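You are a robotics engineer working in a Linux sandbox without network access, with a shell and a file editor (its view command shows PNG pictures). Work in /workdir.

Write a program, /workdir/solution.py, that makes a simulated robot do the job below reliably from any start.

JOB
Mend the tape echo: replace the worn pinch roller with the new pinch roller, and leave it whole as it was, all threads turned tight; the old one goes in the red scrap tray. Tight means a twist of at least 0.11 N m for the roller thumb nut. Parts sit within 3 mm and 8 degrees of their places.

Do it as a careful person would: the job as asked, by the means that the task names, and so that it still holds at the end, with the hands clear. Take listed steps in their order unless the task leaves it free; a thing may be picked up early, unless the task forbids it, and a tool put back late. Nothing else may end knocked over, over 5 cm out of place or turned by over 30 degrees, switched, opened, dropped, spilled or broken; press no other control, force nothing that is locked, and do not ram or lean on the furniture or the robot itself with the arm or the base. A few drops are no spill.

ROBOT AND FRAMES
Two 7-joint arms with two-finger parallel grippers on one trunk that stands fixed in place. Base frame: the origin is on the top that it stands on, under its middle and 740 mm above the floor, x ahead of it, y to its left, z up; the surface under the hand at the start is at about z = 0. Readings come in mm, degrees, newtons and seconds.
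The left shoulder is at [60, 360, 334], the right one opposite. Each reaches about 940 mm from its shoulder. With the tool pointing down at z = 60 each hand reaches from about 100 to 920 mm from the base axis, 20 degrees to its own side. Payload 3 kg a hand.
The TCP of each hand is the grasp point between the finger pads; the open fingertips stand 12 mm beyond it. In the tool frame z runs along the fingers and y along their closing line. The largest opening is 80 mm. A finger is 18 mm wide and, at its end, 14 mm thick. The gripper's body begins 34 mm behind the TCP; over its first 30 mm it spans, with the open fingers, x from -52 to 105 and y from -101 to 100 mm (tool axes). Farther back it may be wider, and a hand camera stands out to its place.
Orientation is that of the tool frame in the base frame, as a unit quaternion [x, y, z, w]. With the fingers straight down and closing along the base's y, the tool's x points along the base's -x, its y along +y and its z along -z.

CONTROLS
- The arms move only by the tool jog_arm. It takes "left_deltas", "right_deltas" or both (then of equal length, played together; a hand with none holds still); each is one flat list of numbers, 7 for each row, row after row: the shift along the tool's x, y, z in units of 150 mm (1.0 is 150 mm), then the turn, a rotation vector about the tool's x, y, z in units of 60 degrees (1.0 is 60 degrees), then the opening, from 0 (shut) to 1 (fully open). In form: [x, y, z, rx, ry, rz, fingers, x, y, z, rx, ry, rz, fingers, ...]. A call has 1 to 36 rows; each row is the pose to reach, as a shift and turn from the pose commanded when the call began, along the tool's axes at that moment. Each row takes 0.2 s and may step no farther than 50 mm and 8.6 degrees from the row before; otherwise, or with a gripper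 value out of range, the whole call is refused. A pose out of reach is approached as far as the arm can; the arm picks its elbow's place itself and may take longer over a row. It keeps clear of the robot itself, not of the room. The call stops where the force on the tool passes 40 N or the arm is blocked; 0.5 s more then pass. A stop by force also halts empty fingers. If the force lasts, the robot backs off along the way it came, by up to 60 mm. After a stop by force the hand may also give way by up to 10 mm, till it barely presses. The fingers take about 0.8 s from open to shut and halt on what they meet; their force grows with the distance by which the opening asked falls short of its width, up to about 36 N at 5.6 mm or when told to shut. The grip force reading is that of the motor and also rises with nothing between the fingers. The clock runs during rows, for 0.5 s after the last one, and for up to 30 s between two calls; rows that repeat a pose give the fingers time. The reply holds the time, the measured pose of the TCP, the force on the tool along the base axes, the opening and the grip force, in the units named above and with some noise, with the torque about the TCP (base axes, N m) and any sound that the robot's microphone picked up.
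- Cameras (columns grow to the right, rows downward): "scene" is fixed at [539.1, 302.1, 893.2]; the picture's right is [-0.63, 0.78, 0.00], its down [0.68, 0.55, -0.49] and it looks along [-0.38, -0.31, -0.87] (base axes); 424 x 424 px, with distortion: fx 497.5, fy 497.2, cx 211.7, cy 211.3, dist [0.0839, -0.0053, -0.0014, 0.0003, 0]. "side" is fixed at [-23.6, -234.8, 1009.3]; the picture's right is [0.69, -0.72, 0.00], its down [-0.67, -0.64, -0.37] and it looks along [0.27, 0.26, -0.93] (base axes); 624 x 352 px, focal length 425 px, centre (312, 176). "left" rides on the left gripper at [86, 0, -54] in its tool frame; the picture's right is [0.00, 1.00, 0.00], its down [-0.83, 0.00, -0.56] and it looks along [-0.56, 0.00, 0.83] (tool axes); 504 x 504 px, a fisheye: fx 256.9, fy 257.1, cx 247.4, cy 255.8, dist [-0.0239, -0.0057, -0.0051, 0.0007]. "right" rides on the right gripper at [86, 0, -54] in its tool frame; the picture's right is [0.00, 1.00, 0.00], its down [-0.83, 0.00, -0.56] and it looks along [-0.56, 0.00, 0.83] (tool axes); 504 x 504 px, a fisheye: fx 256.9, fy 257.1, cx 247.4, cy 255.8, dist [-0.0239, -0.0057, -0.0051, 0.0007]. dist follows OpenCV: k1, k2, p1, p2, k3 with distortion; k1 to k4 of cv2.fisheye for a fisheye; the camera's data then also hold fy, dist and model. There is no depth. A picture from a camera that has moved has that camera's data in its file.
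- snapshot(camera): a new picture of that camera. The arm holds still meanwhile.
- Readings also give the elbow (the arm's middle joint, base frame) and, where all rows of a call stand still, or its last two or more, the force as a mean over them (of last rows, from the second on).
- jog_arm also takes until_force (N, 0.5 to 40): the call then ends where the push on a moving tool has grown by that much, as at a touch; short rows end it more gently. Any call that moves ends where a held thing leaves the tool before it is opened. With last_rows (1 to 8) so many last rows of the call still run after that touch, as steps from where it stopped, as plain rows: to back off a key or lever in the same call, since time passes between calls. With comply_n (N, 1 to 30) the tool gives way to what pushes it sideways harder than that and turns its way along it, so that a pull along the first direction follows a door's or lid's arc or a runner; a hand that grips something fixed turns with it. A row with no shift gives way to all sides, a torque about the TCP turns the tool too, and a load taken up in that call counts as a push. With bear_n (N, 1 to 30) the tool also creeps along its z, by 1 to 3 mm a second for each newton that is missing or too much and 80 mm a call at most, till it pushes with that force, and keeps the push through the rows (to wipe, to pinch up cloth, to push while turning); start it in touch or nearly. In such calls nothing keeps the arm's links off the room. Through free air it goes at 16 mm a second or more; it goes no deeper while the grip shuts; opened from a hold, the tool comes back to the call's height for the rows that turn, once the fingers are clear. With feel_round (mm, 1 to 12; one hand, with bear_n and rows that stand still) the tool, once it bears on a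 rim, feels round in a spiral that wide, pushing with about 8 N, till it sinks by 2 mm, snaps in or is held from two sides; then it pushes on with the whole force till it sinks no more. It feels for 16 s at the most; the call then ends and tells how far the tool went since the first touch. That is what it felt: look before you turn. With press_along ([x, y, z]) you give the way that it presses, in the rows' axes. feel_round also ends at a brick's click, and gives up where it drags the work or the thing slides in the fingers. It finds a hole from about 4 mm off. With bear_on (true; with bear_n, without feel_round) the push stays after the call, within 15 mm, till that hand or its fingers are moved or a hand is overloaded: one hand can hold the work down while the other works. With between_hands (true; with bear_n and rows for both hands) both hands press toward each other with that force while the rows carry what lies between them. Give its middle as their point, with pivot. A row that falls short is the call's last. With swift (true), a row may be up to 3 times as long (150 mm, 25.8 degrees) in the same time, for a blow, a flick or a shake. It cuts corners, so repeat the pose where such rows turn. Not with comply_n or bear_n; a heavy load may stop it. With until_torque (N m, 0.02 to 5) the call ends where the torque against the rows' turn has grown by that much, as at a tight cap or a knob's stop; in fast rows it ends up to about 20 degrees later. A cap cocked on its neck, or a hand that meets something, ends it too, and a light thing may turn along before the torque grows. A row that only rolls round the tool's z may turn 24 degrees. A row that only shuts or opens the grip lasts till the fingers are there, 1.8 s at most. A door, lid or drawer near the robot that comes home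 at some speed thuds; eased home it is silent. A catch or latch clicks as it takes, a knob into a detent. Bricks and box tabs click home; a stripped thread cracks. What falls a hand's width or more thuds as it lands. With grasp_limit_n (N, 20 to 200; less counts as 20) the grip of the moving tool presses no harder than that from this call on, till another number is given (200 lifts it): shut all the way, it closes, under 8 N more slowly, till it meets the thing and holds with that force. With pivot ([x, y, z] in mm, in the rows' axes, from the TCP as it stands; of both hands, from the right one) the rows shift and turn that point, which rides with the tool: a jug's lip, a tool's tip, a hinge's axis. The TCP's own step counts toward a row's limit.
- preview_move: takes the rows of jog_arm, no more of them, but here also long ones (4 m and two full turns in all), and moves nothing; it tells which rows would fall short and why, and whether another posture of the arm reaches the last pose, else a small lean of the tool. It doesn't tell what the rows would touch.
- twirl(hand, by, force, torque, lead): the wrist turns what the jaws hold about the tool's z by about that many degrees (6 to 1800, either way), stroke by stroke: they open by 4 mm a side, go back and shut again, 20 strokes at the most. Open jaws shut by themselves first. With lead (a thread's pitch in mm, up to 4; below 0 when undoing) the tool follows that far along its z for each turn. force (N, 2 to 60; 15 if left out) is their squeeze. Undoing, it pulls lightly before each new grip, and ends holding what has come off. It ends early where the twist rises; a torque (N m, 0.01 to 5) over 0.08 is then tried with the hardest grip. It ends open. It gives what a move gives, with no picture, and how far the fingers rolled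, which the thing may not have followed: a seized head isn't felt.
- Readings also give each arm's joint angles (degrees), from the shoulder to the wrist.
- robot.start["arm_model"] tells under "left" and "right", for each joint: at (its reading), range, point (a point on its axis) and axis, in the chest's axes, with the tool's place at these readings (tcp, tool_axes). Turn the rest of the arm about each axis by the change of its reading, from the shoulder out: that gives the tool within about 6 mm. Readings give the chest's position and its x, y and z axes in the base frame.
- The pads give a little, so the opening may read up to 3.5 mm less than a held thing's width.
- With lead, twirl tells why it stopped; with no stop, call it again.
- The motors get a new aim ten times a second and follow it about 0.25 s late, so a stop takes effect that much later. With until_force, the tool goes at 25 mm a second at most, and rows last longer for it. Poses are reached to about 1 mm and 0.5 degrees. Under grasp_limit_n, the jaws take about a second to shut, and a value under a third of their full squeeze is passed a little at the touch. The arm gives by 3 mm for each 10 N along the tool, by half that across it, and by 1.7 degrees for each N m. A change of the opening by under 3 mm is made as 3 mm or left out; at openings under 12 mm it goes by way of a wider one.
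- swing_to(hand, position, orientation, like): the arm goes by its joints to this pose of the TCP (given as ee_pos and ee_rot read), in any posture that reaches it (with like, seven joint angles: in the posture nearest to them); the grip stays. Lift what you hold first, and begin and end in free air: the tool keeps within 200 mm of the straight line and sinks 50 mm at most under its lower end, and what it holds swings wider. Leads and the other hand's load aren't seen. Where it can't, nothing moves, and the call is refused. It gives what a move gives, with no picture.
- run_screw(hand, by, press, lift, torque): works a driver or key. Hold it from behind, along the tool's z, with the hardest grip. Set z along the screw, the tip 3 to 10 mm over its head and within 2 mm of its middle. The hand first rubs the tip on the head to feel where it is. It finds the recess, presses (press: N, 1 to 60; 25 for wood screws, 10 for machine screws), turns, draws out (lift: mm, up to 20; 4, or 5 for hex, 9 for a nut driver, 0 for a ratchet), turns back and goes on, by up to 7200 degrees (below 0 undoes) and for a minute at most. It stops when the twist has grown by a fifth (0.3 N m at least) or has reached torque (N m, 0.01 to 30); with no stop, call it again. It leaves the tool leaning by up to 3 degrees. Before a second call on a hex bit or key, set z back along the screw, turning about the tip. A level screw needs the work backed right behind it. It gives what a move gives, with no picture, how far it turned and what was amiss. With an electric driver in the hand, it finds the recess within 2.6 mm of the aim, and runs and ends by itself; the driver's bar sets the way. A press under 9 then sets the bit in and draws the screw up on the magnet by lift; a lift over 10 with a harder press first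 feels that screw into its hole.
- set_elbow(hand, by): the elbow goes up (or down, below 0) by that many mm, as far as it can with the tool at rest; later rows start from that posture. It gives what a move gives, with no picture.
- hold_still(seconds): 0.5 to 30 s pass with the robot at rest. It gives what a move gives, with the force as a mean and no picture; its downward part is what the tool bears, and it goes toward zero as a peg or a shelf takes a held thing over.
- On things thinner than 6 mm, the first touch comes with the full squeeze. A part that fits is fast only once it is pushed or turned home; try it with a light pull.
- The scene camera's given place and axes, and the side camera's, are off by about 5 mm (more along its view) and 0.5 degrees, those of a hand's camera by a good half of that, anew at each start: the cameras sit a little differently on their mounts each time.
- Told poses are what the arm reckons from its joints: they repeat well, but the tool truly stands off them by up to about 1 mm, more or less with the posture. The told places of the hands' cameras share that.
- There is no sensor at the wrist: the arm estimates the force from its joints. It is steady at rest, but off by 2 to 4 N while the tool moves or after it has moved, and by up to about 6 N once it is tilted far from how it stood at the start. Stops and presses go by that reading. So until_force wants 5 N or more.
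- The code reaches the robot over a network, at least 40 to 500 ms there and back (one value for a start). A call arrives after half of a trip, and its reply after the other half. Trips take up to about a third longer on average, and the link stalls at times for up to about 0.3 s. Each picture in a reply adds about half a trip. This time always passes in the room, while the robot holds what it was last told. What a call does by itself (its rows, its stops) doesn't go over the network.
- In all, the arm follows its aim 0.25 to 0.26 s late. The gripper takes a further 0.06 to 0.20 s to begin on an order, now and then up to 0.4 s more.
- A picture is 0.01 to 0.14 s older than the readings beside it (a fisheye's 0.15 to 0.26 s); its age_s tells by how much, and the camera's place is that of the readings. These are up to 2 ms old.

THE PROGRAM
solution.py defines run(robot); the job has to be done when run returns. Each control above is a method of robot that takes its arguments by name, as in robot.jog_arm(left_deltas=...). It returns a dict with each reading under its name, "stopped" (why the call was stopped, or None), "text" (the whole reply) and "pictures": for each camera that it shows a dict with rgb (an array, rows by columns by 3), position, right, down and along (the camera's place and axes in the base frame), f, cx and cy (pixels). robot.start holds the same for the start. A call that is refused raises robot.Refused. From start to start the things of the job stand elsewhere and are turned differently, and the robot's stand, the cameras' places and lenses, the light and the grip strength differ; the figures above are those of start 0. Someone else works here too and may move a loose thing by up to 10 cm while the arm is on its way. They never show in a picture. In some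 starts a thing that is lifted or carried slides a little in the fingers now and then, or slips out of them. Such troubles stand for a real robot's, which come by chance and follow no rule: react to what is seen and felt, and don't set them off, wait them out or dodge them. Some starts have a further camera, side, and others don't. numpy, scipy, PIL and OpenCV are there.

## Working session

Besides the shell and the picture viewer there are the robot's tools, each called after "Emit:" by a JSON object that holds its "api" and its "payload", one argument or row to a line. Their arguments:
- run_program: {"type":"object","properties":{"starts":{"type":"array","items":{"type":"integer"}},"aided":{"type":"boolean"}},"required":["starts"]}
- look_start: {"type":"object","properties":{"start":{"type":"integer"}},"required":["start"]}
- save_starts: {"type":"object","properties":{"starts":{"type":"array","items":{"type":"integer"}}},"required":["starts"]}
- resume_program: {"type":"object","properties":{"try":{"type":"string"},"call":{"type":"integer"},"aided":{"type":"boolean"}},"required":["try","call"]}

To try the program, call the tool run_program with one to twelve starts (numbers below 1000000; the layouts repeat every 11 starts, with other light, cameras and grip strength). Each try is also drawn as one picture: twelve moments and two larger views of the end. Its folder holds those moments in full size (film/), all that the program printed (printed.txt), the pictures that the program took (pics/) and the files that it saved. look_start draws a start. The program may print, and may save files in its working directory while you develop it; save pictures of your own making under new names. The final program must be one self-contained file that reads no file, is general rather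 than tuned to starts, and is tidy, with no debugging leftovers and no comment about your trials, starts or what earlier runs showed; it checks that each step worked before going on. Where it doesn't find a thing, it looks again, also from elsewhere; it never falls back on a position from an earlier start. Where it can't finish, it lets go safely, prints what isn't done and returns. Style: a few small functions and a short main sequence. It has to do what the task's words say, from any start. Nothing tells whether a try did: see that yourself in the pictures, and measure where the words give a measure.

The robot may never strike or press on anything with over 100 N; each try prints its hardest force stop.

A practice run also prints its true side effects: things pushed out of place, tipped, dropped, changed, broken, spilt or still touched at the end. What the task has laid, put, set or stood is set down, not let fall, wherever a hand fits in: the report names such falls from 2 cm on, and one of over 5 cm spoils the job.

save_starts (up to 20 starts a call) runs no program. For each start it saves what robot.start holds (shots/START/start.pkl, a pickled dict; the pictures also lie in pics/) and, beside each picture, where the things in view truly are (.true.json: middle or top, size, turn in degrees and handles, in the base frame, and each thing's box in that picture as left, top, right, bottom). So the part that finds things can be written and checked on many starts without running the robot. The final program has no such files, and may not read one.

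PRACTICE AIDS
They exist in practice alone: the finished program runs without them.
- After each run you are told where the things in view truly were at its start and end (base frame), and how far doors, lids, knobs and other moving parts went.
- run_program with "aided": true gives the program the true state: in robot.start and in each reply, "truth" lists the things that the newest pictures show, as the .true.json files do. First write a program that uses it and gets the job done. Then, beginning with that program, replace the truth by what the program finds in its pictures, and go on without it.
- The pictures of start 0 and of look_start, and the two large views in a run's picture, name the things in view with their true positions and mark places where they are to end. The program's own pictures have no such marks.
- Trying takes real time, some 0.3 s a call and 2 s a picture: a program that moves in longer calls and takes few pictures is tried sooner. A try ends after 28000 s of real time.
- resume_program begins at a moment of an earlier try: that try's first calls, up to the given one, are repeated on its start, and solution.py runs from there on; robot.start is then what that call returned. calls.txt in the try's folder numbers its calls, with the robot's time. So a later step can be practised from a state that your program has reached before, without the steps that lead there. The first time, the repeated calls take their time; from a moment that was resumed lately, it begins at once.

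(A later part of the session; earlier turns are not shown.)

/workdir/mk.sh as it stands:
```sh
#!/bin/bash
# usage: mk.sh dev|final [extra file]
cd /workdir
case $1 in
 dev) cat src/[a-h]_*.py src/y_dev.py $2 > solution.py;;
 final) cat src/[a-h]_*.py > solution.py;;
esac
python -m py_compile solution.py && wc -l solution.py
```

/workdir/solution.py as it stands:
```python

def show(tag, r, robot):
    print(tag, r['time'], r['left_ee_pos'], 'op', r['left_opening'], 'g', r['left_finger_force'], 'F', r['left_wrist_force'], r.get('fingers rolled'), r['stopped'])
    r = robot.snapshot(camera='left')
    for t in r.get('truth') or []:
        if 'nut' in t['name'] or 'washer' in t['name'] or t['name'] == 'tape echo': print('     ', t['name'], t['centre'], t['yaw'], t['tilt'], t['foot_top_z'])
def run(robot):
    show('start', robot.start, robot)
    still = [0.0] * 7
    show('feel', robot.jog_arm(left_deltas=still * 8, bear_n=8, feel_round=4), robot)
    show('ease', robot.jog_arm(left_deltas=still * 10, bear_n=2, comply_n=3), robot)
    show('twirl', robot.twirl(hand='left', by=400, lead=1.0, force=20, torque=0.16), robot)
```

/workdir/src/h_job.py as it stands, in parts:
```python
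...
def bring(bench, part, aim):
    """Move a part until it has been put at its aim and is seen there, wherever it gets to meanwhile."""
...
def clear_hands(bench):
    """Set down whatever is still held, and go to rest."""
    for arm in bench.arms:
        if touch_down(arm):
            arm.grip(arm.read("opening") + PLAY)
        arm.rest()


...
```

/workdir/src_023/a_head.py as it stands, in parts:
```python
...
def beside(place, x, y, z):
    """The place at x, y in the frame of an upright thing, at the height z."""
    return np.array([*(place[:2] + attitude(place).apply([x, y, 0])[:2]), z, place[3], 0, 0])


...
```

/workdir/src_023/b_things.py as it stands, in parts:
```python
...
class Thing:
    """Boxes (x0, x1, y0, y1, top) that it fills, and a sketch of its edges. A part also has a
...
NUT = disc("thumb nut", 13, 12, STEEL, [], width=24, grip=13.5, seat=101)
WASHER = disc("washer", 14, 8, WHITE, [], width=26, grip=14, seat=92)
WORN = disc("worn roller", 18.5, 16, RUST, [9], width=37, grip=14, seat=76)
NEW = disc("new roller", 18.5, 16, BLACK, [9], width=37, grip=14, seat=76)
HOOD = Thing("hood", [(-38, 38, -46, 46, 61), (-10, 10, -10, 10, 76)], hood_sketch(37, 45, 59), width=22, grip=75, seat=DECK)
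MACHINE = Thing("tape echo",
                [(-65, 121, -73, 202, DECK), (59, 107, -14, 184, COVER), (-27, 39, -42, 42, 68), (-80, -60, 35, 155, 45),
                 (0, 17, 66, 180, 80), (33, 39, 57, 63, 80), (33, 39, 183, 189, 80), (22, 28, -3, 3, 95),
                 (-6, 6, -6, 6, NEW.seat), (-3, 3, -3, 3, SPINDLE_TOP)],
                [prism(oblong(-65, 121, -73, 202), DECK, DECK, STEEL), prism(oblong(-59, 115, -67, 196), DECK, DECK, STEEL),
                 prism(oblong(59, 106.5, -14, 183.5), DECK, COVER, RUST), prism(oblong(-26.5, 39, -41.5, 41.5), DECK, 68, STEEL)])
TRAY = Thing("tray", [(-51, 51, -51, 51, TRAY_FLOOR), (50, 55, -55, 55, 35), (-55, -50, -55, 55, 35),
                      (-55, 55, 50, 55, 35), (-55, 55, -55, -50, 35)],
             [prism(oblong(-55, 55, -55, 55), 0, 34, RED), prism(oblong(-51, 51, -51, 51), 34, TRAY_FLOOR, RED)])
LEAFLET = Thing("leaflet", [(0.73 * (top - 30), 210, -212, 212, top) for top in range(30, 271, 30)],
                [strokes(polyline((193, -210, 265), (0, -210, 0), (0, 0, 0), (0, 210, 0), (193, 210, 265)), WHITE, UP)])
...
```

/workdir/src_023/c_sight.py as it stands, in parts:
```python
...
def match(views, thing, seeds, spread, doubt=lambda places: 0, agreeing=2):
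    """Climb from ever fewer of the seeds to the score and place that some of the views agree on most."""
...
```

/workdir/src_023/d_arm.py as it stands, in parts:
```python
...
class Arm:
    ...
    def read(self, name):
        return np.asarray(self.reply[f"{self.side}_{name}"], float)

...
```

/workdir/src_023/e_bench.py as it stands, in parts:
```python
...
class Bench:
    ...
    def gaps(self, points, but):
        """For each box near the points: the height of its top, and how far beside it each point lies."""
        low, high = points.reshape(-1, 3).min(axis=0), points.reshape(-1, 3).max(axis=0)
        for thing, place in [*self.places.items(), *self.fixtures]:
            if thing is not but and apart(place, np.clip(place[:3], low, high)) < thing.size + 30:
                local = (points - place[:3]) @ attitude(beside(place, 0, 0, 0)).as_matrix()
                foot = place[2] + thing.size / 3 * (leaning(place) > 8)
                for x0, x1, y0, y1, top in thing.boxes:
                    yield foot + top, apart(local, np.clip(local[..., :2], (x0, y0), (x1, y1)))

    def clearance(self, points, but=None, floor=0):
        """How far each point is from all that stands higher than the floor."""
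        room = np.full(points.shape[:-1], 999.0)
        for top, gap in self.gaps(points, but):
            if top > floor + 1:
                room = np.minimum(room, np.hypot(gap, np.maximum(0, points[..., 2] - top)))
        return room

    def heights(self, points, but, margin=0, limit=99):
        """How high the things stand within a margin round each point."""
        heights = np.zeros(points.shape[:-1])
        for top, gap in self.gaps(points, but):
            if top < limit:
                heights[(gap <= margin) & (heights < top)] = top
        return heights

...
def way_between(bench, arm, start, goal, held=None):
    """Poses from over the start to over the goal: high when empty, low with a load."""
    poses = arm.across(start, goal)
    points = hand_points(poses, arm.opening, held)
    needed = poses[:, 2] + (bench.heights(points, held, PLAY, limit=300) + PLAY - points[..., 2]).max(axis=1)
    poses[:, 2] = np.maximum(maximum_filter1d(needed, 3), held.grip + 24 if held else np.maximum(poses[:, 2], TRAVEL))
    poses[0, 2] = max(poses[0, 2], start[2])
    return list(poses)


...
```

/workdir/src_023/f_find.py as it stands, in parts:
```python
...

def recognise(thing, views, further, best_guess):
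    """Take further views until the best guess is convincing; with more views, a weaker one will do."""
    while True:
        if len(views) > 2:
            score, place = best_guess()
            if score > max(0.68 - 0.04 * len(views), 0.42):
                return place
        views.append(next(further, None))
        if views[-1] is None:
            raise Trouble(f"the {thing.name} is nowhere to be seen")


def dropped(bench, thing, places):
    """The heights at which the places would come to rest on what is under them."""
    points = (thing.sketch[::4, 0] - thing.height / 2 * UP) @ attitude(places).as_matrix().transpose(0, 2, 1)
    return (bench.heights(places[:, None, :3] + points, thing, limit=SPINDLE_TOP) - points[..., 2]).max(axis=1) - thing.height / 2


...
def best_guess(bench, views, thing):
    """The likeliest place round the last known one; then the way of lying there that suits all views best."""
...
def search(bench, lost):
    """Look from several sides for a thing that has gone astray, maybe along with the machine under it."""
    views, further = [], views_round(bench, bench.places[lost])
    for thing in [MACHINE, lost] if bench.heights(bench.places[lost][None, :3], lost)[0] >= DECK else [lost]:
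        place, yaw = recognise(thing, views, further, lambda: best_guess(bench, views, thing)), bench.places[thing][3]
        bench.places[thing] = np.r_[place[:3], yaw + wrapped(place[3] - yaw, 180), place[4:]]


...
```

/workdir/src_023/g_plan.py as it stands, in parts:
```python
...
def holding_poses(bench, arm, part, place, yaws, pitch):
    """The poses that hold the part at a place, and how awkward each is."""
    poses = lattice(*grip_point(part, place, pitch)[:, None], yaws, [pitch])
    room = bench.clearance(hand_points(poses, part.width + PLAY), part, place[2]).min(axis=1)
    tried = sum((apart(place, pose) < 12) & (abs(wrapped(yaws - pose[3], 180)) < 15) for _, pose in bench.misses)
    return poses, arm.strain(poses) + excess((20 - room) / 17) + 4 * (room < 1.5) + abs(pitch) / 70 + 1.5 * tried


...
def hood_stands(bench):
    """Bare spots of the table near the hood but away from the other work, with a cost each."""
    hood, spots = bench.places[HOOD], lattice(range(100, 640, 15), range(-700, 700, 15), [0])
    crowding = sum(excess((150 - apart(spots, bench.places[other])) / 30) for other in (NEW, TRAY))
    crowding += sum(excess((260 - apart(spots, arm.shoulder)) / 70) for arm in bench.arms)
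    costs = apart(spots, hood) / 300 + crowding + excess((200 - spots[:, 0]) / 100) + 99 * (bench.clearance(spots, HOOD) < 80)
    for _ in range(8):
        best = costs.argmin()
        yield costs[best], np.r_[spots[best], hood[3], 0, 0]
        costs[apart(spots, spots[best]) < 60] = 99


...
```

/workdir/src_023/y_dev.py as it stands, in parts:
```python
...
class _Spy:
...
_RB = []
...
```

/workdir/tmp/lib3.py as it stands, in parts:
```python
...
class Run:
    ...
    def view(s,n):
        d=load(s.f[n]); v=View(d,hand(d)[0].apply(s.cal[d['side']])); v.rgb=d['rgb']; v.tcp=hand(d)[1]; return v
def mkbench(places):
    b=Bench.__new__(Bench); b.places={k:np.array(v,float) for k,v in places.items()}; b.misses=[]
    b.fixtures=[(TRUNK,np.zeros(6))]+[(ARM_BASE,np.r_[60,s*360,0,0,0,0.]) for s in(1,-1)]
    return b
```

```bash
cd /workdir && python - <<'E'
def sub(p,*pairs):
    s=open(p).read()
    for a,b in pairs:
        assert s.count(a)==1,(p,a,s.count(a)); s=s.replace(a,b)
    open(p,'w').write(s)
sub('src/b_things.py',
("(-27, 39, -42, 42, 68), (-80, -60, 35, 155, 45),\n                 (0, 17, 66, 180, 80), (33, 39, 57, 63, 80), (33, 39, 183, 189, 80), (22, 28, -3, 3, 95),\n",
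 "(-27, 39, -42, 42, 68), (0, 17, 66, 180, 80),\n                 (33, 39, 57, 63, 80), (33, 39, 183, 189, 80), (22, 28, -3, 3, 95),\n"),
('TRAY = Thing("tray"','KNOBS = Thing("front knobs", [(-80, -60, 35, 155, 45)])\nTRAY = Thing("tray"'))
sub('src/e_bench.py',
("[*self.places.items(), *self.fixtures]:\n            if thing is not but and","[*self.places.items(), (KNOBS, self.places[MACHINE]), *self.fixtures]:\n            if thing not in but and"),
("def clearance(self, points, but=None, floor=0)","def clearance(self, points, but=(), floor=0)"),
("bench.heights(points, held, PLAY","bench.heights(points, [held], PLAY"))
sub('src/f_find.py',
('"""The heights at which the places would come to rest on what is under them."""','"""The heights at which the places would come to rest on what is under them. Things roll in below the knobs."""'),
("    return (bench.heights(places[:, None, :3] + points, thing, limit=SPINDLE_TOP) - points[..., 2]).max(axis=1) - thing.height / 2\n",
 "    under = bench.heights(places[:, None, :3] + points, [thing, KNOBS], limit=SPINDLE_TOP)\n    return (under - points[..., 2]).max(axis=1) - thing.height / 2\n"),
("[None, :3], lost)[0]","[None, :3], [lost])[0]"))
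sub('src/g_plan.py',("part.width + PLAY), part, place[2])","part.width + PLAY), [part], place[2])"),("bench.clearance(spots, HOOD)","bench.clearance(spots, [HOOD])"))
E
grep -n "heights(\|clearance(\|gaps(" src/*.py | cut -c1-170
cat > tmp/e14.py <<'E'
exec(open('/workdir/tmp/lib3.py').read())
r=Run('023_start124')
P={MACHINE:[237,-143,0,-29,0,0],HOOD:[431,80,0,-29,0,0],TRAY:[278,184,0,-74,0,0],NEW:[237,-143,76,0,0,0],WASHER:[237,-143,92,0,0,0],WORN:[283,185,4,0,0,0],NUT:[236,-142,101,0,0,0]}
P[LEAFLET]=beside(np.array([599,-102,0,-6,0,0.]),-96,0,0)
b=mkbench(P); V=[r.view(n) for n in (236,241,245,253,257,266)]
for n in (3,4,5,6): print(n,best_guess(b,V[:n],NUT),'need',max(0.68-0.04*n,0.42))
E
OMP_NUM_THREADS=1 python tmp/e14.py
```

```text
src/e_bench.py:11:    def gaps(self, points, but):
src/e_bench.py:21:    def clearance(self, points, but=(), floor=0):
src/e_bench.py:24:        for top, gap in self.gaps(points, but):
src/e_bench.py:29:    def heights(self, points, but, margin=0, limit=99):
src/e_bench.py:32:        for top, gap in self.gaps(points, but):
src/e_bench.py:72:    needed = poses[:, 2] + (bench.heights(points, [held], PLAY, limit=300) + PLAY - points[..., 2]).max(axis=1)
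src/f_find.py:40:    under = bench.heights(places[:, None, :3] + points, [thing, KNOBS], limit=SPINDLE_TOP)
src/f_find.py:86:    for thing in [MACHINE, lost] if bench.heights(bench.places[lost][None, :3], [lost])[0] >= DECK else [lost]:
src/f_find.py:108:    covered = bench.clearance(grid) > 30
src/g_plan.py:29:    room = bench.clearance(hand_points(poses, part.width + PLAY), [part], place[2]).min(axis=1)
src/g_plan.py:77:    costs = apart(spots, hood) / 300 + crowding + excess((200 - spots[:, 0]) / 100) + 99 * (bench.clearance(spots, [HOOD]) < 80)
3 (np.float64(0.6222202330288531), array([313.7 , -26.84,  89.3 ,  75.27, -32.96, -69.33])) need 0.56
4 (np.float64(0.7439946211933867), array([190.7 , -52.29,   0.  , 169.28,   0.  ,   0.  ])) need 0.52
5 (np.float64(0.7446671317405353), array([190.73, -52.31,   0.  ,  76.57,   0.  ,   0.  ])) need 0.48000000000000004
6 (np.float64(0.733579743608257), array([190.49, -52.49,   0.  , -28.19,   0.  ,   0.  ])) need 0.44000000000000006
```

```bash
cd /workdir && cat > tmp/scores.py <<'E'
import glob,re,numpy as np
from collections import defaultdict
S=defaultdict(list);Q=defaultdict(list)
for f in sorted(glob.glob('runs/019_*/log.txt')+glob.glob('runs/02*/log.txt')):
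    started=False
    for l in open(f):
        if 'LEG' in l: started=True
        m=re.match(r'\s+M (.*?) (\d+) views (\d+) score ([-\d.]+)',l)
        if not m or int(m[2])<3: continue
        if not started: S[m[1]].append(float(m[4]))
        elif m[3]=='1' or m[1]=='tape echo': Q[m[1],min(int(m[2]),5),'wrong' if '<<<<' in l else 'right'].append(float(m[4]))
for k,v in S.items(): print('survey',k,len(v),np.sort(v)[:6])
for k in sorted(Q): print(k,np.sort(Q[k]))
E
python tmp/scores.py
```

```text
survey hood 18 [0.9  0.93 0.94 0.95 0.98 0.98]
survey tray 18 [0.79 0.83 0.9  0.94 0.94 0.96]
survey new roller 18 [0.66 0.69 0.69 0.7  0.72 0.72]
survey leaflet 18 [0.87 0.89 0.89 0.89 0.9  0.9 ]
survey tape echo 19 [0.55 0.59 0.59 0.6  0.6  0.6 ]
('hood', 3, 'right') [0.79 0.96 0.96 0.99 1.   1.03 1.05 1.05 1.07 1.07 1.11 1.11 1.11 1.11
 1.12 1.13 1.15 1.15 1.17 1.17 1.17]
('hood', 3, 'wrong') [0.34 0.47 0.6  0.68 0.79 0.84 0.87 0.95 0.97 1.06 1.1 ]
('hood', 4, 'wrong') [0.4  0.54]
('hood', 5, 'right') [0.75]
('hood', 5, 'wrong') [0.33 0.35 0.35 0.35 0.35 0.36 0.36 0.41 0.42 0.6  0.61 0.61 0.62 0.62
 0.63 0.65 0.65 0.71 0.75]
('new roller', 3, 'right') [0.87 0.88 0.88 0.92 0.92 0.97 0.98 0.99]
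('new roller', 3, 'wrong') [0.96]
('tape echo', 3, 'right') [0.46 0.46 0.46 0.46 0.47 0.47 0.47 0.47 0.48 0.59 0.65 0.65 0.67 0.7
 0.7  0.74 0.74 0.77 0.78 0.78 0.78 0.79 0.79 0.79 0.79 0.8  0.8  0.8
 0.8  0.81 0.81 0.81 0.81 0.81 0.81 0.81 0.82 0.82 0.82 0.82 0.82 0.83
 0.83 0.83 0.83 0.83 0.84 0.84 0.84 0.85 0.85 0.85 0.85 0.85 0.85 0.85
 0.86 0.86 0.86 0.86 0.88 0.88 0.89 0.92]
('tape echo', 3, 'wrong') [0.49]
('tape echo', 4, 'right') [0.46 0.46 0.47 0.47 0.47 0.47 0.48 0.51 0.52]
('tape echo', 4, 'wrong') [0.49]
('tape echo', 5, 'right') [0.48 0.49 0.5  0.5  0.51 0.51 0.51 0.51 0.56 0.59 0.61]
('thumb nut', 3, 'right') [0.61 0.67 0.73 0.74 0.74 0.75 0.75 0.8  0.81 0.81 0.81 0.81 0.82 0.82
 0.84 0.85 0.89 0.91 0.97]
('thumb nut', 3, 'wrong') [0.43 0.47 0.57]
('thumb nut', 4, 'wrong') [0.39 0.45]
('thumb nut', 5, 'wrong') [0.41 0.44 0.45 0.56 0.65]
('washer', 3, 'right') [0.59 0.61 0.67 0.74 0.83 0.85 1.01 1.06 1.06 1.08 1.08 1.11 1.12 1.14
 1.14 1.15 1.16 1.17 1.18 1.19]
('washer', 3, 'wrong') [0.44 0.5  0.56 0.67 0.69]
('washer', 4, 'right') [0.68 0.79]
('washer', 4, 'wrong') [0.62]
('worn roller', 3, 'right') [0.84 0.9  0.94 0.94 0.99 1.01]
('worn roller', 3, 'wrong') [1.14]
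```

```bash
cd /workdir && python - <<'E'
def sub(p,*pairs):
    s=open(p).read()
    for a,b in pairs:
        assert s.count(a)==1,(p,a,s.count(a)); s=s.replace(a,b)
    open(p,'w').write(s)
sub('src/f_find.py',
("def recognise(thing, views, further, best_guess):","def recognise(thing, views, further, best_guess, bar=0.68):"),
("max(0.68 - 0.04 * len(views), 0.42)","max(bar - 0.04 * len(views), 0.42)"),
("        place, yaw = recognise(thing, views, further, lambda: best_guess(bench, views, thing)), bench.places[thing][3]\n",
 "        place = recognise(thing, views, further, lambda: best_guess(bench, views, thing), 0.82 if thing.width else 0.68)\n        yaw = bench.places[thing][3]\n"))
E
cat > tmp/res124.py <<'E'

def run(robot):
    robot = _Spy(robot); _RB.append(robot)
    bench = Bench(robot)
    P={MACHINE:[236.3,-141.2,0,-29,0,0],HOOD:[431,80,0,-29,0,0],TRAY:[278,184,0,-74,0,0],NEW:[237,-143,76,0,0,0],WASHER:[237,-143,92,0,0,0],WORN:[283,185,4,0,0,0],NUT:[236,-142,101,0,0,0]}
    P[LEAFLET]=beside(np.array([599,-102,0,-6,0,0.]),-96,0,0)
    bench.places={k:np.array(v,float) for k,v in P.items()}
    bench.arms[0].camera_shift, bench.arms[1].camera_shift = np.array([-3.31,3.83,-0.69]), np.array([-4.42,2.79,3.82])
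    bench.arms[0].opening = 38; bench.arms[1].resting = True
    try:
        search(bench, NUT)
        bring(bench, NUT, "seat"); bring(bench, HOOD, "seat")
    except Trouble as why: print(why)
    clear_hands(bench)
E
./mk.sh dev tmp/res124.py
```

```text
987 solution.py
```

Emit:
{"api": "resume_program", "payload": {
  "try": "023_start124",
  "call": 204,
  "aided": true
}}

```text
start 124: the program ran to its end; ended at 1130 s after 149 calls; force stops 0; side effects: none; picture: runs/028_start124/film.png
truly, at the start (base frame, mm): tape echo middle [288.0, -97.0, 55.0], turned -119.0 degrees; new pinch roller middle [431.0, -325.0, 8.0], turned -70.0 degrees; green roller hood middle [243.0, -146.0, 101.0], turned -119.0 degrees; red scrap tray inside top [278.0, 183.0, 4.0], turned -74.0 degrees; tape echo leaflet middle [599.0, -102.0, 133.0], turned -96.0 degrees; enamel mug middle [400.0, -600.0, 40.0], turned -102.0 degrees; red scrap tray middle [278.0, 183.0, 18.0], turned -74.0 degrees; pen pot middle [560.0, 320.0, 49.0], turned -71.0 degrees; duct tape middle [570.0, -530.0, 24.0], turned -105.0 degrees
truly, at the end (base frame, mm): tape echo middle [290.0, -90.0, 55.0], turned -119.0 degrees; green roller hood middle [244.0, -138.0, 101.0], turned -120.0 degrees; worn pinch roller middle [283.0, 185.0, 12.0], turned -111.0 degrees; red scrap tray inside top [278.0, 184.0, 4.0], turned -74.0 degrees
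```

```bash
cd /workdir && grep -v "preview\| 3000 score\|snap \|>travel\|lift_elbow\|>rest" runs/028_start124/log.txt | cut -c1-235 | awk '!/^      T/ || /thumb|echo/' | head -110
```

```text
      T echo [288.0, -97.0, 55.0] yaw -119.0 tilt 0 [0.0, 110.0]
      T thumb nut [271.0, -122.0, 80.0] yaw -117.0 tilt 90 [68.0, 92.0]
   SEARCH thumb nut [ 236. -142.  101.    0.    0.    0.]
      M tape echo 3 views 30000 score 0.79 [ 235.6 -142.6    0.   -29.4    0.     0. ] err [-1.7  0.5  0.  -0.4] tilt 0 3.7s
      M thumb nut 3 views 60000 score 0.57 [ 272.4 -148.6   72.5  -18.3  -38.   -74.8] err [  1.4 -26.6  -1.5   0. ] tilt 90  <<<< 5.0s
      M thumb nut 3 views 1 score 0.56 [ 272.  -149.3   73.1  -26.8   43.8   85.5] err [  1.  -27.3  -0.9   0. ] tilt 90  <<<< 0.1s
      M thumb nut 4 views 60000 score 0.56 [ 273.6 -149.3   73.8  -47.   -45.7  -76.1] err [  2.6 -27.3  -0.2   0. ] tilt 90  <<<< 6.1s
      M thumb nut 4 views 1 score 0.55 [ 271.7 -149.4   72.4   71.6   41.5   87.1] err [  0.7 -27.4  -1.6   0. ] tilt 90  <<<< 0.1s
      M thumb nut 5 views 60000 score 0.69 [ 273.4 -147.    71.8  165.9  -39.5  -72.6] err [  2.4 -25.   -2.2   0. ] tilt 90  <<<< 7.7s
      M thumb nut 5 views 1 score 0.62 [ 271.9 -150.6   75.   245.7   45.4   84.3] err [  0.9 -28.6   1.    0. ] tilt 90  <<<< 0.1s
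   LEG thumb nut seat left cost 2.62 [ 271.9 -150.6   85.3  -24.   -45. ] [ 315.3 -170.3   88.9   16.    30. ] [ 315.3 -170.3   72.   -29.4    0.     0. ] 0.7s
31 t769 take>reach>lower jog_a l {'left_deltas': 7, 'until_force': 12} [ 295.9 -162.   111.7] y-23.9 p-45.0 op 38.2 g 0.1 F [-0.4, 0.2, 1.2] q [33 48 31 89  4 85 37]  
      M thumb nut 1 views 169 score 0.92 [ 272.3 -144.8   75.    65.7   44.    79.7] err [  1.3 -22.8   1.    0. ] tilt 90  <<<< 0.1s
33 t771 take>reach>lower jog_a l {'left_deltas': 2, 'until_force': 12} [ 296.1 -155.8  112.3] y-23.9 p-45.1 op 38.2 g 0.0 F [-1.2, -0.6, -0.9] q [33 48 31 90  4 85 37]  
34 t773 take>lower jog_a l {'left_deltas': 8, 'until_force': 12} [ 272.1 -145.    85.2] y-23.9 p-45.2 op 38.2 g 0.1 F [1.2, -1.2, -0.2] q [32 48 32 96  4 79 37]  
      T thumb nut [257.0, -116.0, 81.0] yaw -22.0 tilt 90 [67.0, 95.0]
35 t774 take>grip jog_a l {'left_deltas': 2} [ 267.1 -151.2   86.7] y-23.8 p-45.1 op 5.8 g 41.7 F [-9.3, -19.2, 0.5] q [32 48 32 95  4 79 38]  
      T echo [290.0, -90.0, 55.0] yaw -119.0 tilt 0 [0.0, 110.0]
      T thumb nut [258.0, -111.0, 80.0] yaw -114.0 tilt 90 [68.0, 92.0]
36 t776 take>let_go>grip jog_a l {'left_deltas': 2} [ 272.5 -145.4   85.4] y-23.7 p-45.1 op 37.8 g 0.2 F [-0.6, -1.5, 0.5] q [32 48 32 96  4 79 37]  
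      T thumb nut [258.0, -109.0, 80.0] yaw -41.0 tilt 90 [68.0, 92.0]
37 t777 take>let_go jog_a l {'left_deltas': 4} [ 297.  -155.8  111.2] y-23.7 p-45.1 op 37.8 g 0.0 F [-0.2, -0.1, -0.4] q [32 48 32 90  3 84 37]  
   SEARCH thumb nut [ 272.3 -144.8   75.    65.7   44.    79.7]
      M tape echo 3 views 30000 score 0.77 [ 237.9 -136.7    0.   -29.4    0.     0. ] err [-1.3 -0.5  0.  -0.4] tilt 0 3.6s
      M thumb nut 3 views 60000 score 0.62 [ 237.3 -137.8   98.8  -53.8    7.    -2.4] err [-20.7 -28.8  24.8   0. ] tilt 90  <<<< 4.8s
      M thumb nut 3 views 1 score 0.54 [ 237.3 -138.1  100.    57.5    0.     0. ] err [-20.7 -29.1  26.    0. ] tilt 90  <<<< 0.1s
      M thumb nut 4 views 60000 score 0.64 [ 256.5 -107.9   73.3  140.4   74.8  -50.8] err [-1.5  1.1 -0.7  0. ] tilt 90 6.2s
      M thumb nut 4 views 1 score 0.55 [ 257.6 -109.1   74.5  144.6   75.6  -48.1] err [-0.4 -0.1  0.5  0. ] tilt 90 0.1s
      M thumb nut 5 views 60000 score 0.62 [ 237.2 -137.9   99.1    3.3    7.    -2.3] err [-20.8 -28.9  25.1   0. ] tilt 90  <<<< 7.7s
      M thumb nut 5 views 1 score 0.68 [ 257.3 -108.6   73.8   82.4  -77.8   44.8] err [-0.7  0.4 -0.2  0. ] tilt 90 0.1s
   LEG thumb nut seat right cost 1.53 [ 257.3 -108.6   83.3   60.   -30. ] [ 317.6 -164.3   88.9  172.    30. ] [ 317.6 -164.3   72.   -29.4    0.     0. ] 0.8s
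65 t844 take>reach>lower jog_a r {'right_deltas': 8, 'until_force': 12} [265.2 -95.4 110. ] y60.2 p-30.0 op 38.3 g 0.1 F [0.5, 1.6, 3.2] q [ 21   7  32 147  -8  57   0]  
      M thumb nut 1 views 169 score 0.72 [248.8 -99.   73.8  82.4 -63.   36.7] err [-9.2 10.  -0.2  0. ] tilt 90  <<<< 0.1s
   LEG thumb nut seat left cost 1.40 [ 248.8  -99.    82.1 -120.     0. ] [ 317.6 -164.3   89.1 -104.   -45. ] [ 317.6 -164.3   72.   -29.4    0.     0. ] 0.8s
73 t860 take>reach>lower jog_a l {'left_deltas': 8, 'until_force': 12} [248.9 -99.2 109.1] y-119.9 p0.3 op 37.8 g 0.0 F [-1.4, -0.9, 1.7] q [ 41  16  25 138 -14  28 -42]  
      M thumb nut 1 views 169 score 0.77 [ 256.4 -110.9   73.8   82.4  -77.6   47.4] err [-1.6 -1.9 -0.2  0. ] tilt 90 0.1s
   LEG thumb nut seat left cost 1.37 [ 256.4 -110.9   82.2 -120.    15. ] [ 317.6 -164.3   89.1 -104.   -45. ] [ 317.6 -164.3   72.   -29.4    0.     0. ] 0.8s
78 t866 take>reach>lower jog_a l {'left_deltas': 8, 'until_force': 12} [ 260.3 -105.   108.4] y-120.1 p15.3 op 37.8 g 0.1 F [1.2, 1.3, 0.0] q [ 30  18  34 142  11  16 -68]  
      M thumb nut 1 views 169 score 0.91 [ 255.7 -111.    73.8   82.4  -76.    49.4] err [-2.3 -2.  -0.2  0. ] tilt 90 0.1s
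80 t867 take>reach>lower jog_a l {'left_deltas': 1, 'until_force': 12} [ 259.4 -104.5  108.6] y-120.2 p15.2 op 37.8 g 0.0 F [1.5, 0.9, -0.5] q [ 30  18  34 142  11  15 -68]  
81 t868 take>lower jog_a l {'left_deltas': 6, 'until_force': 12} [ 255.7 -110.7   82.5] y-120.2 p14.6 op 37.6 g 0.1 F [0.5, 1.5, 1.3] q [ 34  22  30 140   7  13 -65]  
      T thumb nut [258.0, -109.0, 80.0] yaw 71.0 tilt 90 [68.0, 92.0]
82 t869 take>grip jog_a l {'left_deltas': 2} [ 255.7 -110.7   82.5] y-120.2 p14.6 op 23.4 g 42.2 F [0.8, 0.9, 0.4] q [ 34  22  30 140   7  13 -65]  
      T thumb nut [258.0, -108.0, 80.0] yaw 43.0 tilt 90 [68.0, 92.0]
      T thumb nut [258.0, -109.0, 134.0] yaw -8.0 tilt 90 [121.0, 146.0]
      T thumb nut [320.0, -160.0, 104.0] yaw 76.0 tilt 30 [92.0, 115.0]
      T thumb nut [319.0, -160.0, 103.0] yaw 76.0 tilt 31 [92.0, 115.0]
      T thumb nut [320.0, -161.0, 103.0] yaw 76.0 tilt 31 [92.0, 115.0]
87 t877 deliver>put>set_down>lower jog_a l {'left_deltas': 12, 'until_force': 6} [ 318.1 -164.6   87.5] y-104.0 p-44.9 op 23.4 g 41.8 F [-1.1, -1.3, 0.9] q [ 64  49  10  82 -29  91 -20]  stopped in row 9 (left hand): the force on the t
      T thumb nut [320.0, -161.0, 87.0] yaw 76.0 tilt 31 [75.0, 98.0]
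88 t878 deliver>put>set_down>lower jog_a l {'left_deltas': 5, 'until_force': 6} [ 318.  -164.8   87.5] y-104.0 p-44.9 op 23.4 g 42.3 F [-1.0, -1.2, 0.5] q [ 64  49  10  82 -29  91 -20]  stopped in row 3 (left hand): the force on the to
89 t879 deliver>let_go>grip jog_a l {'left_deltas': 2} [ 318.1 -164.7   87.5] y-104.0 p-44.9 op 38.3 g 0.0 F [-0.8, -1.2, 0.3] q [ 64  49  10  82 -29  91 -20]  
      T thumb nut [318.0, -166.0, 78.0] yaw 75.0 tilt 0 [72.0, 84.0]
90 t881 deliver>let_go jog_a l {'left_deltas': 4} [ 311.2 -189.8  113.8] y-104.0 p-44.9 op 38.3 g 0.1 F [0.6, -1.4, -3.1] q [ 66  51  10  74 -28  97 -21]  
      M thumb nut 1 views 169 score 1.17 [ 317.3 -166.8   72.   -29.4    0.     0. ] err [-0.7 -0.8  0.   0. ] tilt 0 0.1s
   LEG thumb nut seat left cost 0.05 [ 317.3 -166.8   85.5 -112.     0. ] [ 237.9 -136.7  114.5 -112.     0. ] [ 237.9 -136.7  101.   -29.4    0.     0. ] 0.1s
96 t887 take>reach>lower jog_a l {'left_deltas': 7, 'until_force': 12} [ 317.3 -167.1  111.6] y-111.8 p-0.0 op 38.3 g 0.1 F [0.7, -2.0, 0.0] q [ 44  27  20 119 -15  36 -38]  
      M thumb nut 1 views 169 score 0.85 [ 316.6 -168.4   72.   -29.4    0.     0. ] err [-1.4 -2.4  0.   0. ] tilt 0 0.1s
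98 t888 take>reach>lower jog_a l {'left_deltas': 1, 'until_force': 12} [ 316.9 -167.8  111.8] y-111.8 p-0.1 op 38.3 g 0.0 F [1.1, -1.6, -0.4] q [ 44  27  20 119 -15  37 -38]  
99 t890 take>lower jog_a l {'left_deltas': 6, 'until_force': 12} [ 316.7 -168.5   85.6] y-112.3 p-0.0 op 38.3 g 0.0 F [0.9, -1.9, 1.2] q [ 45  30  19 118 -17  34 -37]  
100 t891 take>grip jog_a l {'left_deltas': 2} [ 316.6 -168.5   85.5] y-112.3 p-0.0 op 23.4 g 42.1 F [0.8, -1.9, 1.1] q [ 45  30  19 118 -17  34 -37]  
      T thumb nut [319.0, -165.0, 78.0] yaw 66.0 tilt 1 [72.0, 84.0]
      T thumb nut [319.0, -165.0, 92.0] yaw 66.0 tilt 1 [86.0, 98.0]
      T thumb nut [241.0, -134.0, 130.0] yaw 67.0 tilt 1 [124.0, 136.0]
      T thumb nut [240.0, -133.0, 130.0] yaw 67.0 tilt 1 [124.0, 136.0]
      M tape echo 1 views 845 score 0.56 [ 237.9 -135.5    0.   -29.2    0.     0. ] err [-1.4  0.7  0.  -0.2] tilt 0 0.2s
      T thumb nut [241.0, -133.0, 130.0] yaw 67.0 tilt 1 [124.0, 136.0]
      T thumb nut [240.0, -133.0, 131.0] yaw 67.0 tilt 1 [125.0, 137.0]
106 t897 put>slide_on>set_down>lower jog_a l {'left_deltas': 13, 'until_force': 6} [ 237.7 -136.   122.6] y-111.8 p0.1 op 23.4 g 41.7 F [0.2, 0.6, -0.2] q [ 45  18  24 132 -14  32 -32]  stopped in row 8 (left hand): the force on the to
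      T thumb nut [240.0, -133.0, 116.0] yaw 67.0 tilt 1 [110.0, 122.0]
107 t898 put>slide_on>set_down>lower jog_a l {'left_deltas': 7, 'until_force': 6} [ 237.9 -135.7  122.5] y-111.8 p0.1 op 23.4 g 41.8 F [0.8, 0.9, -1.1] q [ 45  18  24 132 -14  32 -32]  stopped in row 3 (left hand): the force on the too
      T thumb nut [240.0, -132.0, 116.0] yaw 67.0 tilt 1 [109.0, 122.0]
108 t905 deliver>put>slide_on>press jog_a l {'left_deltas': 8, 'bear_n': 8, 'feel_round': 4} [ 236.6 -138.2  120.1] y-112.0 p-0.1 op 23.4 g 41.9 F [-0.5, 0.2, -0.7] q [ 46  19  24 132 -14  32 -31] {'the left tool went since the first t
      T thumb nut [239.0, -135.0, 113.0] yaw 68.0 tilt 0 [107.0, 119.0]
109 t908 deliver>put>slide_on>press jog_a l {'left_deltas': 10, 'bear_n': 2, 'comply_n': 3} [ 236.6 -138.3  120.1] y-112.0 p-0.1 op 23.4 g 42.6 F [-1.2, 1.7, 2.0] q [ 46  19  24 132 -14  32 -31]  
110 t972 deliver>put>screw_tight>tighten twirl l {'by': 1800, 'lead': 1.0, 'force': 20, 'torque': 0.16} [ 237.6 -135.2  117. ] y57.0 p0.6 op 37.6 g 0.0 F [-0.2, -2.0, -2.4] q [   6   38   63  129  -52   46 -197] {'fingers rolled': 1090
      T thumb nut [239.0, -135.0, 110.0] yaw 57.0 tilt 0 [104.0, 116.0]
111 t973 put>screw_tight>tighten>grip jog_a l {'left_deltas': 2} [ 237.7 -135.3  117. ] y57.0 p0.6 op 37.6 g 0.0 F [-0.5, -2.1, -2.5] q [   6   39   64  128  -52   46 -198]  
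112 t974 deliver>put>screw_tight>tighten jog_a l {'left_deltas': 1} [ 237.9 -135.4  117.9] y57.0 p0.6 op 37.6 g 0.0 F [-0.3, -1.9, -3.0] q [   6   38   64  128  -52   46 -198]  
113 t1037 deliver>put>screw_tight>tighten twirl l {'by': 1800, 'lead': 1.0, 'force': 20, 'torque': 0.16} [ 237.6 -135.7  117.5] y56.5 p0.6 op 37.6 g 0.1 F [-0.2, -1.0, -2.7] q [   5   40   65  128  -54   47 -197] {'fingers rolled': 900
      T thumb nut [239.0, -135.0, 107.0] yaw -123.0 tilt 0 [101.0, 113.0]
114 t1038 put>screw_tight>tighten>grip jog_a l {'left_deltas': 2} [ 237.7 -135.7  117.4] y56.5 p0.7 op 37.6 g 0.2 F [-0.2, -0.7, -2.7] q [   5   40   65  128  -54   48 -197]  
115 t1039 deliver>put>screw_tight>tighten jog_a l {'left_deltas': 1} [ 237.7 -135.7  117.4] y56.5 p0.7 op 37.6 g 0.0 F [-0.2, -0.6, -2.7] q [   5   40   65  128  -54   48 -197]  
116 t1064 deliver>put>screw_tight>tighten twirl l {'by': 1800, 'lead': 1.0, 'force': 20, 'torque': 0.16} [ 237.6 -135.5  116.4] y117.1 p0.7 op 37.6 g 0.1 F [-0.4, -0.3, -2.1] q [  12   33   57  129  -44   42 -142] {'fingers rolled': 14
      T thumb nut [239.0, -135.0, 107.0] yaw 72.0 tilt 0 [101.0, 113.0]
117 t1065 put>screw_tight>tighten>grip jog_a l {'left_deltas': 2} [ 237.6 -135.4  116.3] y117.1 p0.4 op 37.6 g 0.0 F [-0.3, -0.5, -2.2] q [  11   33   58  129  -44   41 -143]  
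118 t1066 deliver>put>screw_tight>tighten jog_a l {'left_deltas': 1} [ 237.7 -135.3  117.4] y117.1 p0.4 op 37.6 g 0.1 F [-0.1, -0.2, -2.6] q [  11   33   58  129  -44   41 -143]  
119 t1078 deliver>put>screw_tight>tighten twirl l {'by': 40, 'lead': 1.0, 'force': 20, 'torque': 0.16} [ 237.6 -135.2  117.2] y114.7 p0.5 op 37.6 g 0.0 F [0.4, 0.1, -1.9] q [  11   33   58  129  -44   42 -145] {'fingers rolled': 2.0} t
      T thumb nut [239.0, -135.0, 107.0] yaw 70.0 tilt 0 [101.0, 113.0]
120 t1079 put>screw_tight>tighten>grip jog_a l {'left_deltas': 2} [ 237.6 -135.1  117.2] y114.7 p0.5 op 37.6 g 0.1 F [0.3, 0.1, -1.9] q [  11   33   58  129  -44   42 -145]  
121 t1080 deliver>put>screw_tight>tighten jog_a l {'left_deltas': 1} [ 237.6 -135.1  117.2] y114.7 p0.5 op 37.6 g 0.1 F [0.4, 0.1, -1.9] q [  11   33   58  129  -44   42 -145]  
122 t1081 deliver>let_go>grip jog_a l {'left_deltas': 2} [ 237.6 -135.1  117.2] y114.7 p0.5 op 37.6 g 0.1 F [0.4, 0.1, -1.9] q [  11   33   58  129  -44   42 -145]  
123 t1082 deliver>let_go jog_a l {'left_deltas': 3} [ 237.6 -134.8  143.8] y114.7 p0.5 op 37.6 g 0.0 F [1.2, -0.7, -3.2] q [   7   30   63  130  -40   44 -147]  
      M thumb nut 1 views 169 score 0.84 [ 237.1 -133.9  101.   -29.4    0.     0. ] err [-1.9  1.1  0.   0. ] tilt 0 0.1s
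   LEG hood seat left cost 0.13 [ 431.   80.   75. -208.    0.] [ 243.1 -138.4  137.  -208.2    0. ] [ 243.1 -138.4   62.   -29.2    0.     0. ] 4.7s
129 t1095 take>reach>lower jog_a l {'left_deltas': 9, 'until_force': 12} [430.2  80.  103.9] y152.1 p-0.1 op 37.6 g 0.0 F [-1.4, -0.8, -0.3] q [   7   13   28  144  -15   25 -160]  
      M hood 1 views 845 score 0.86 [429.5  79.9   0.  -29.2   0.    0. ] err [-1.5 -0.1  0.  -0.2] tilt 0 0.2s
131 t1096 take>reach>lower jog_a l {'left_deltas': 1, 'until_force': 12} [430.1  80.  104. ] y152.0 p-0.1 op 37.6 g 0.0 F [-1.4, -0.8, -0.4] q [   7   13   28  144  -15   25 -160]  
132 t1098 take>lower jog_a l {'left_deltas': 6, 'until_force': 12} [429.   79.4  74.8] y152.0 p-0.1 op 37.6 g 0.1 F [-0.2, -0.6, 0.2] q [  10   18   24  143  -21   21 -156]  
133 t1099 take>grip jog_a l {'left_deltas': 2} [429.   79.4  74.8] y152.0 p0.0 op 21.1 g 42.4 F [-0.1, -0.8, 0.3] q [   9   18   25  143  -20   21 -156]  
      M tape echo 1 views 845 score 0.51 [ 237.2 -136.6    0.   -29.5    0.     0. ] err [-2.1 -0.4  0.  -0.5] tilt 0 0.2s
139 t1112 put>snap_on>set_down>lower jog_a l {'left_deltas': 22, 'until_force': 6} [ 242.  -139.7  147.5] y151.6 p-0.1 op 21.1 g 41.5 F [-0.3, -0.8, -1.0] q [  28   19   41  130  -21   37 -124]  
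140 t1114 put>snap_on>set_down>lower jog_a l {'left_deltas': 8, 'until_force': 6} [ 242.5 -138.8  138.3] y151.5 p0.2 op 21.1 g 42.6 F [-1.3, -0.5, 0.5] q [  28   20   41  130  -22   36 -123]  stopped in row 6 (left hand): the force on 
141 t1115 put>snap_on>set_down>lower jog_a l {'left_deltas': 5, 'until_force': 6} [ 242.3 -139.1  138.4] y151.5 p0.3 op 21.1 g 41.9 F [-1.2, -0.6, -0.3] q [  28   20   41  130  -22   36 -123]  stopped in row 3 (left hand): the force on
142 t1117 deliver>put>snap_on>press jog_a l {'left_deltas': 8, 'bear_n': 15, 'comply_n': 3} [ 242.2 -137.9  136.8] y151.6 p0.0 op 21.1 g 41.8 F [-2.1, 0.5, 16.2] q [  28   20   40  131  -22   36 -123] {'heard': 'snap'} 
143 t1119 deliver>put>snap_on>press jog_a l {'left_deltas': 10, 'bear_n': 2, 'comply_n': 3} [ 242.2 -137.8  136.8] y151.6 p-0.0 op 21.1 g 42.4 F [1.6, -3.8, 1.1] q [  28   20   41  131  -22   36 -123]  
144 t1121 deliver>let_go>grip jog_a l {'left_deltas': 2} [ 242.2 -137.8  136.7] y151.6 p-0.0 op 36.2 g 0.1 F [-0.3, -2.1, -1.3] q [  28   20   41  131  -22   36 -123]  
145 t1122 deliver>let_go jog_a l {'left_deltas': 3} [ 241.7 -137.2  163.8] y151.6 p0.0 op 36.2 g 0.1 F [0.3, -0.4, -3.5] q [  26   16   44  131  -18   39 -126]  
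      M hood 1 views 845 score 0.76 [ 243.2 -138.1   62.   -28.1    0.     0. ] err [-0.8 -0.1 -1.   1.9] tilt 0 0.2s
```

```bash
cd /workdir && ./mk.sh final && cp solution.py tmp/final_029.py && cp -r src src_029
```

```text
895 solution.py
```

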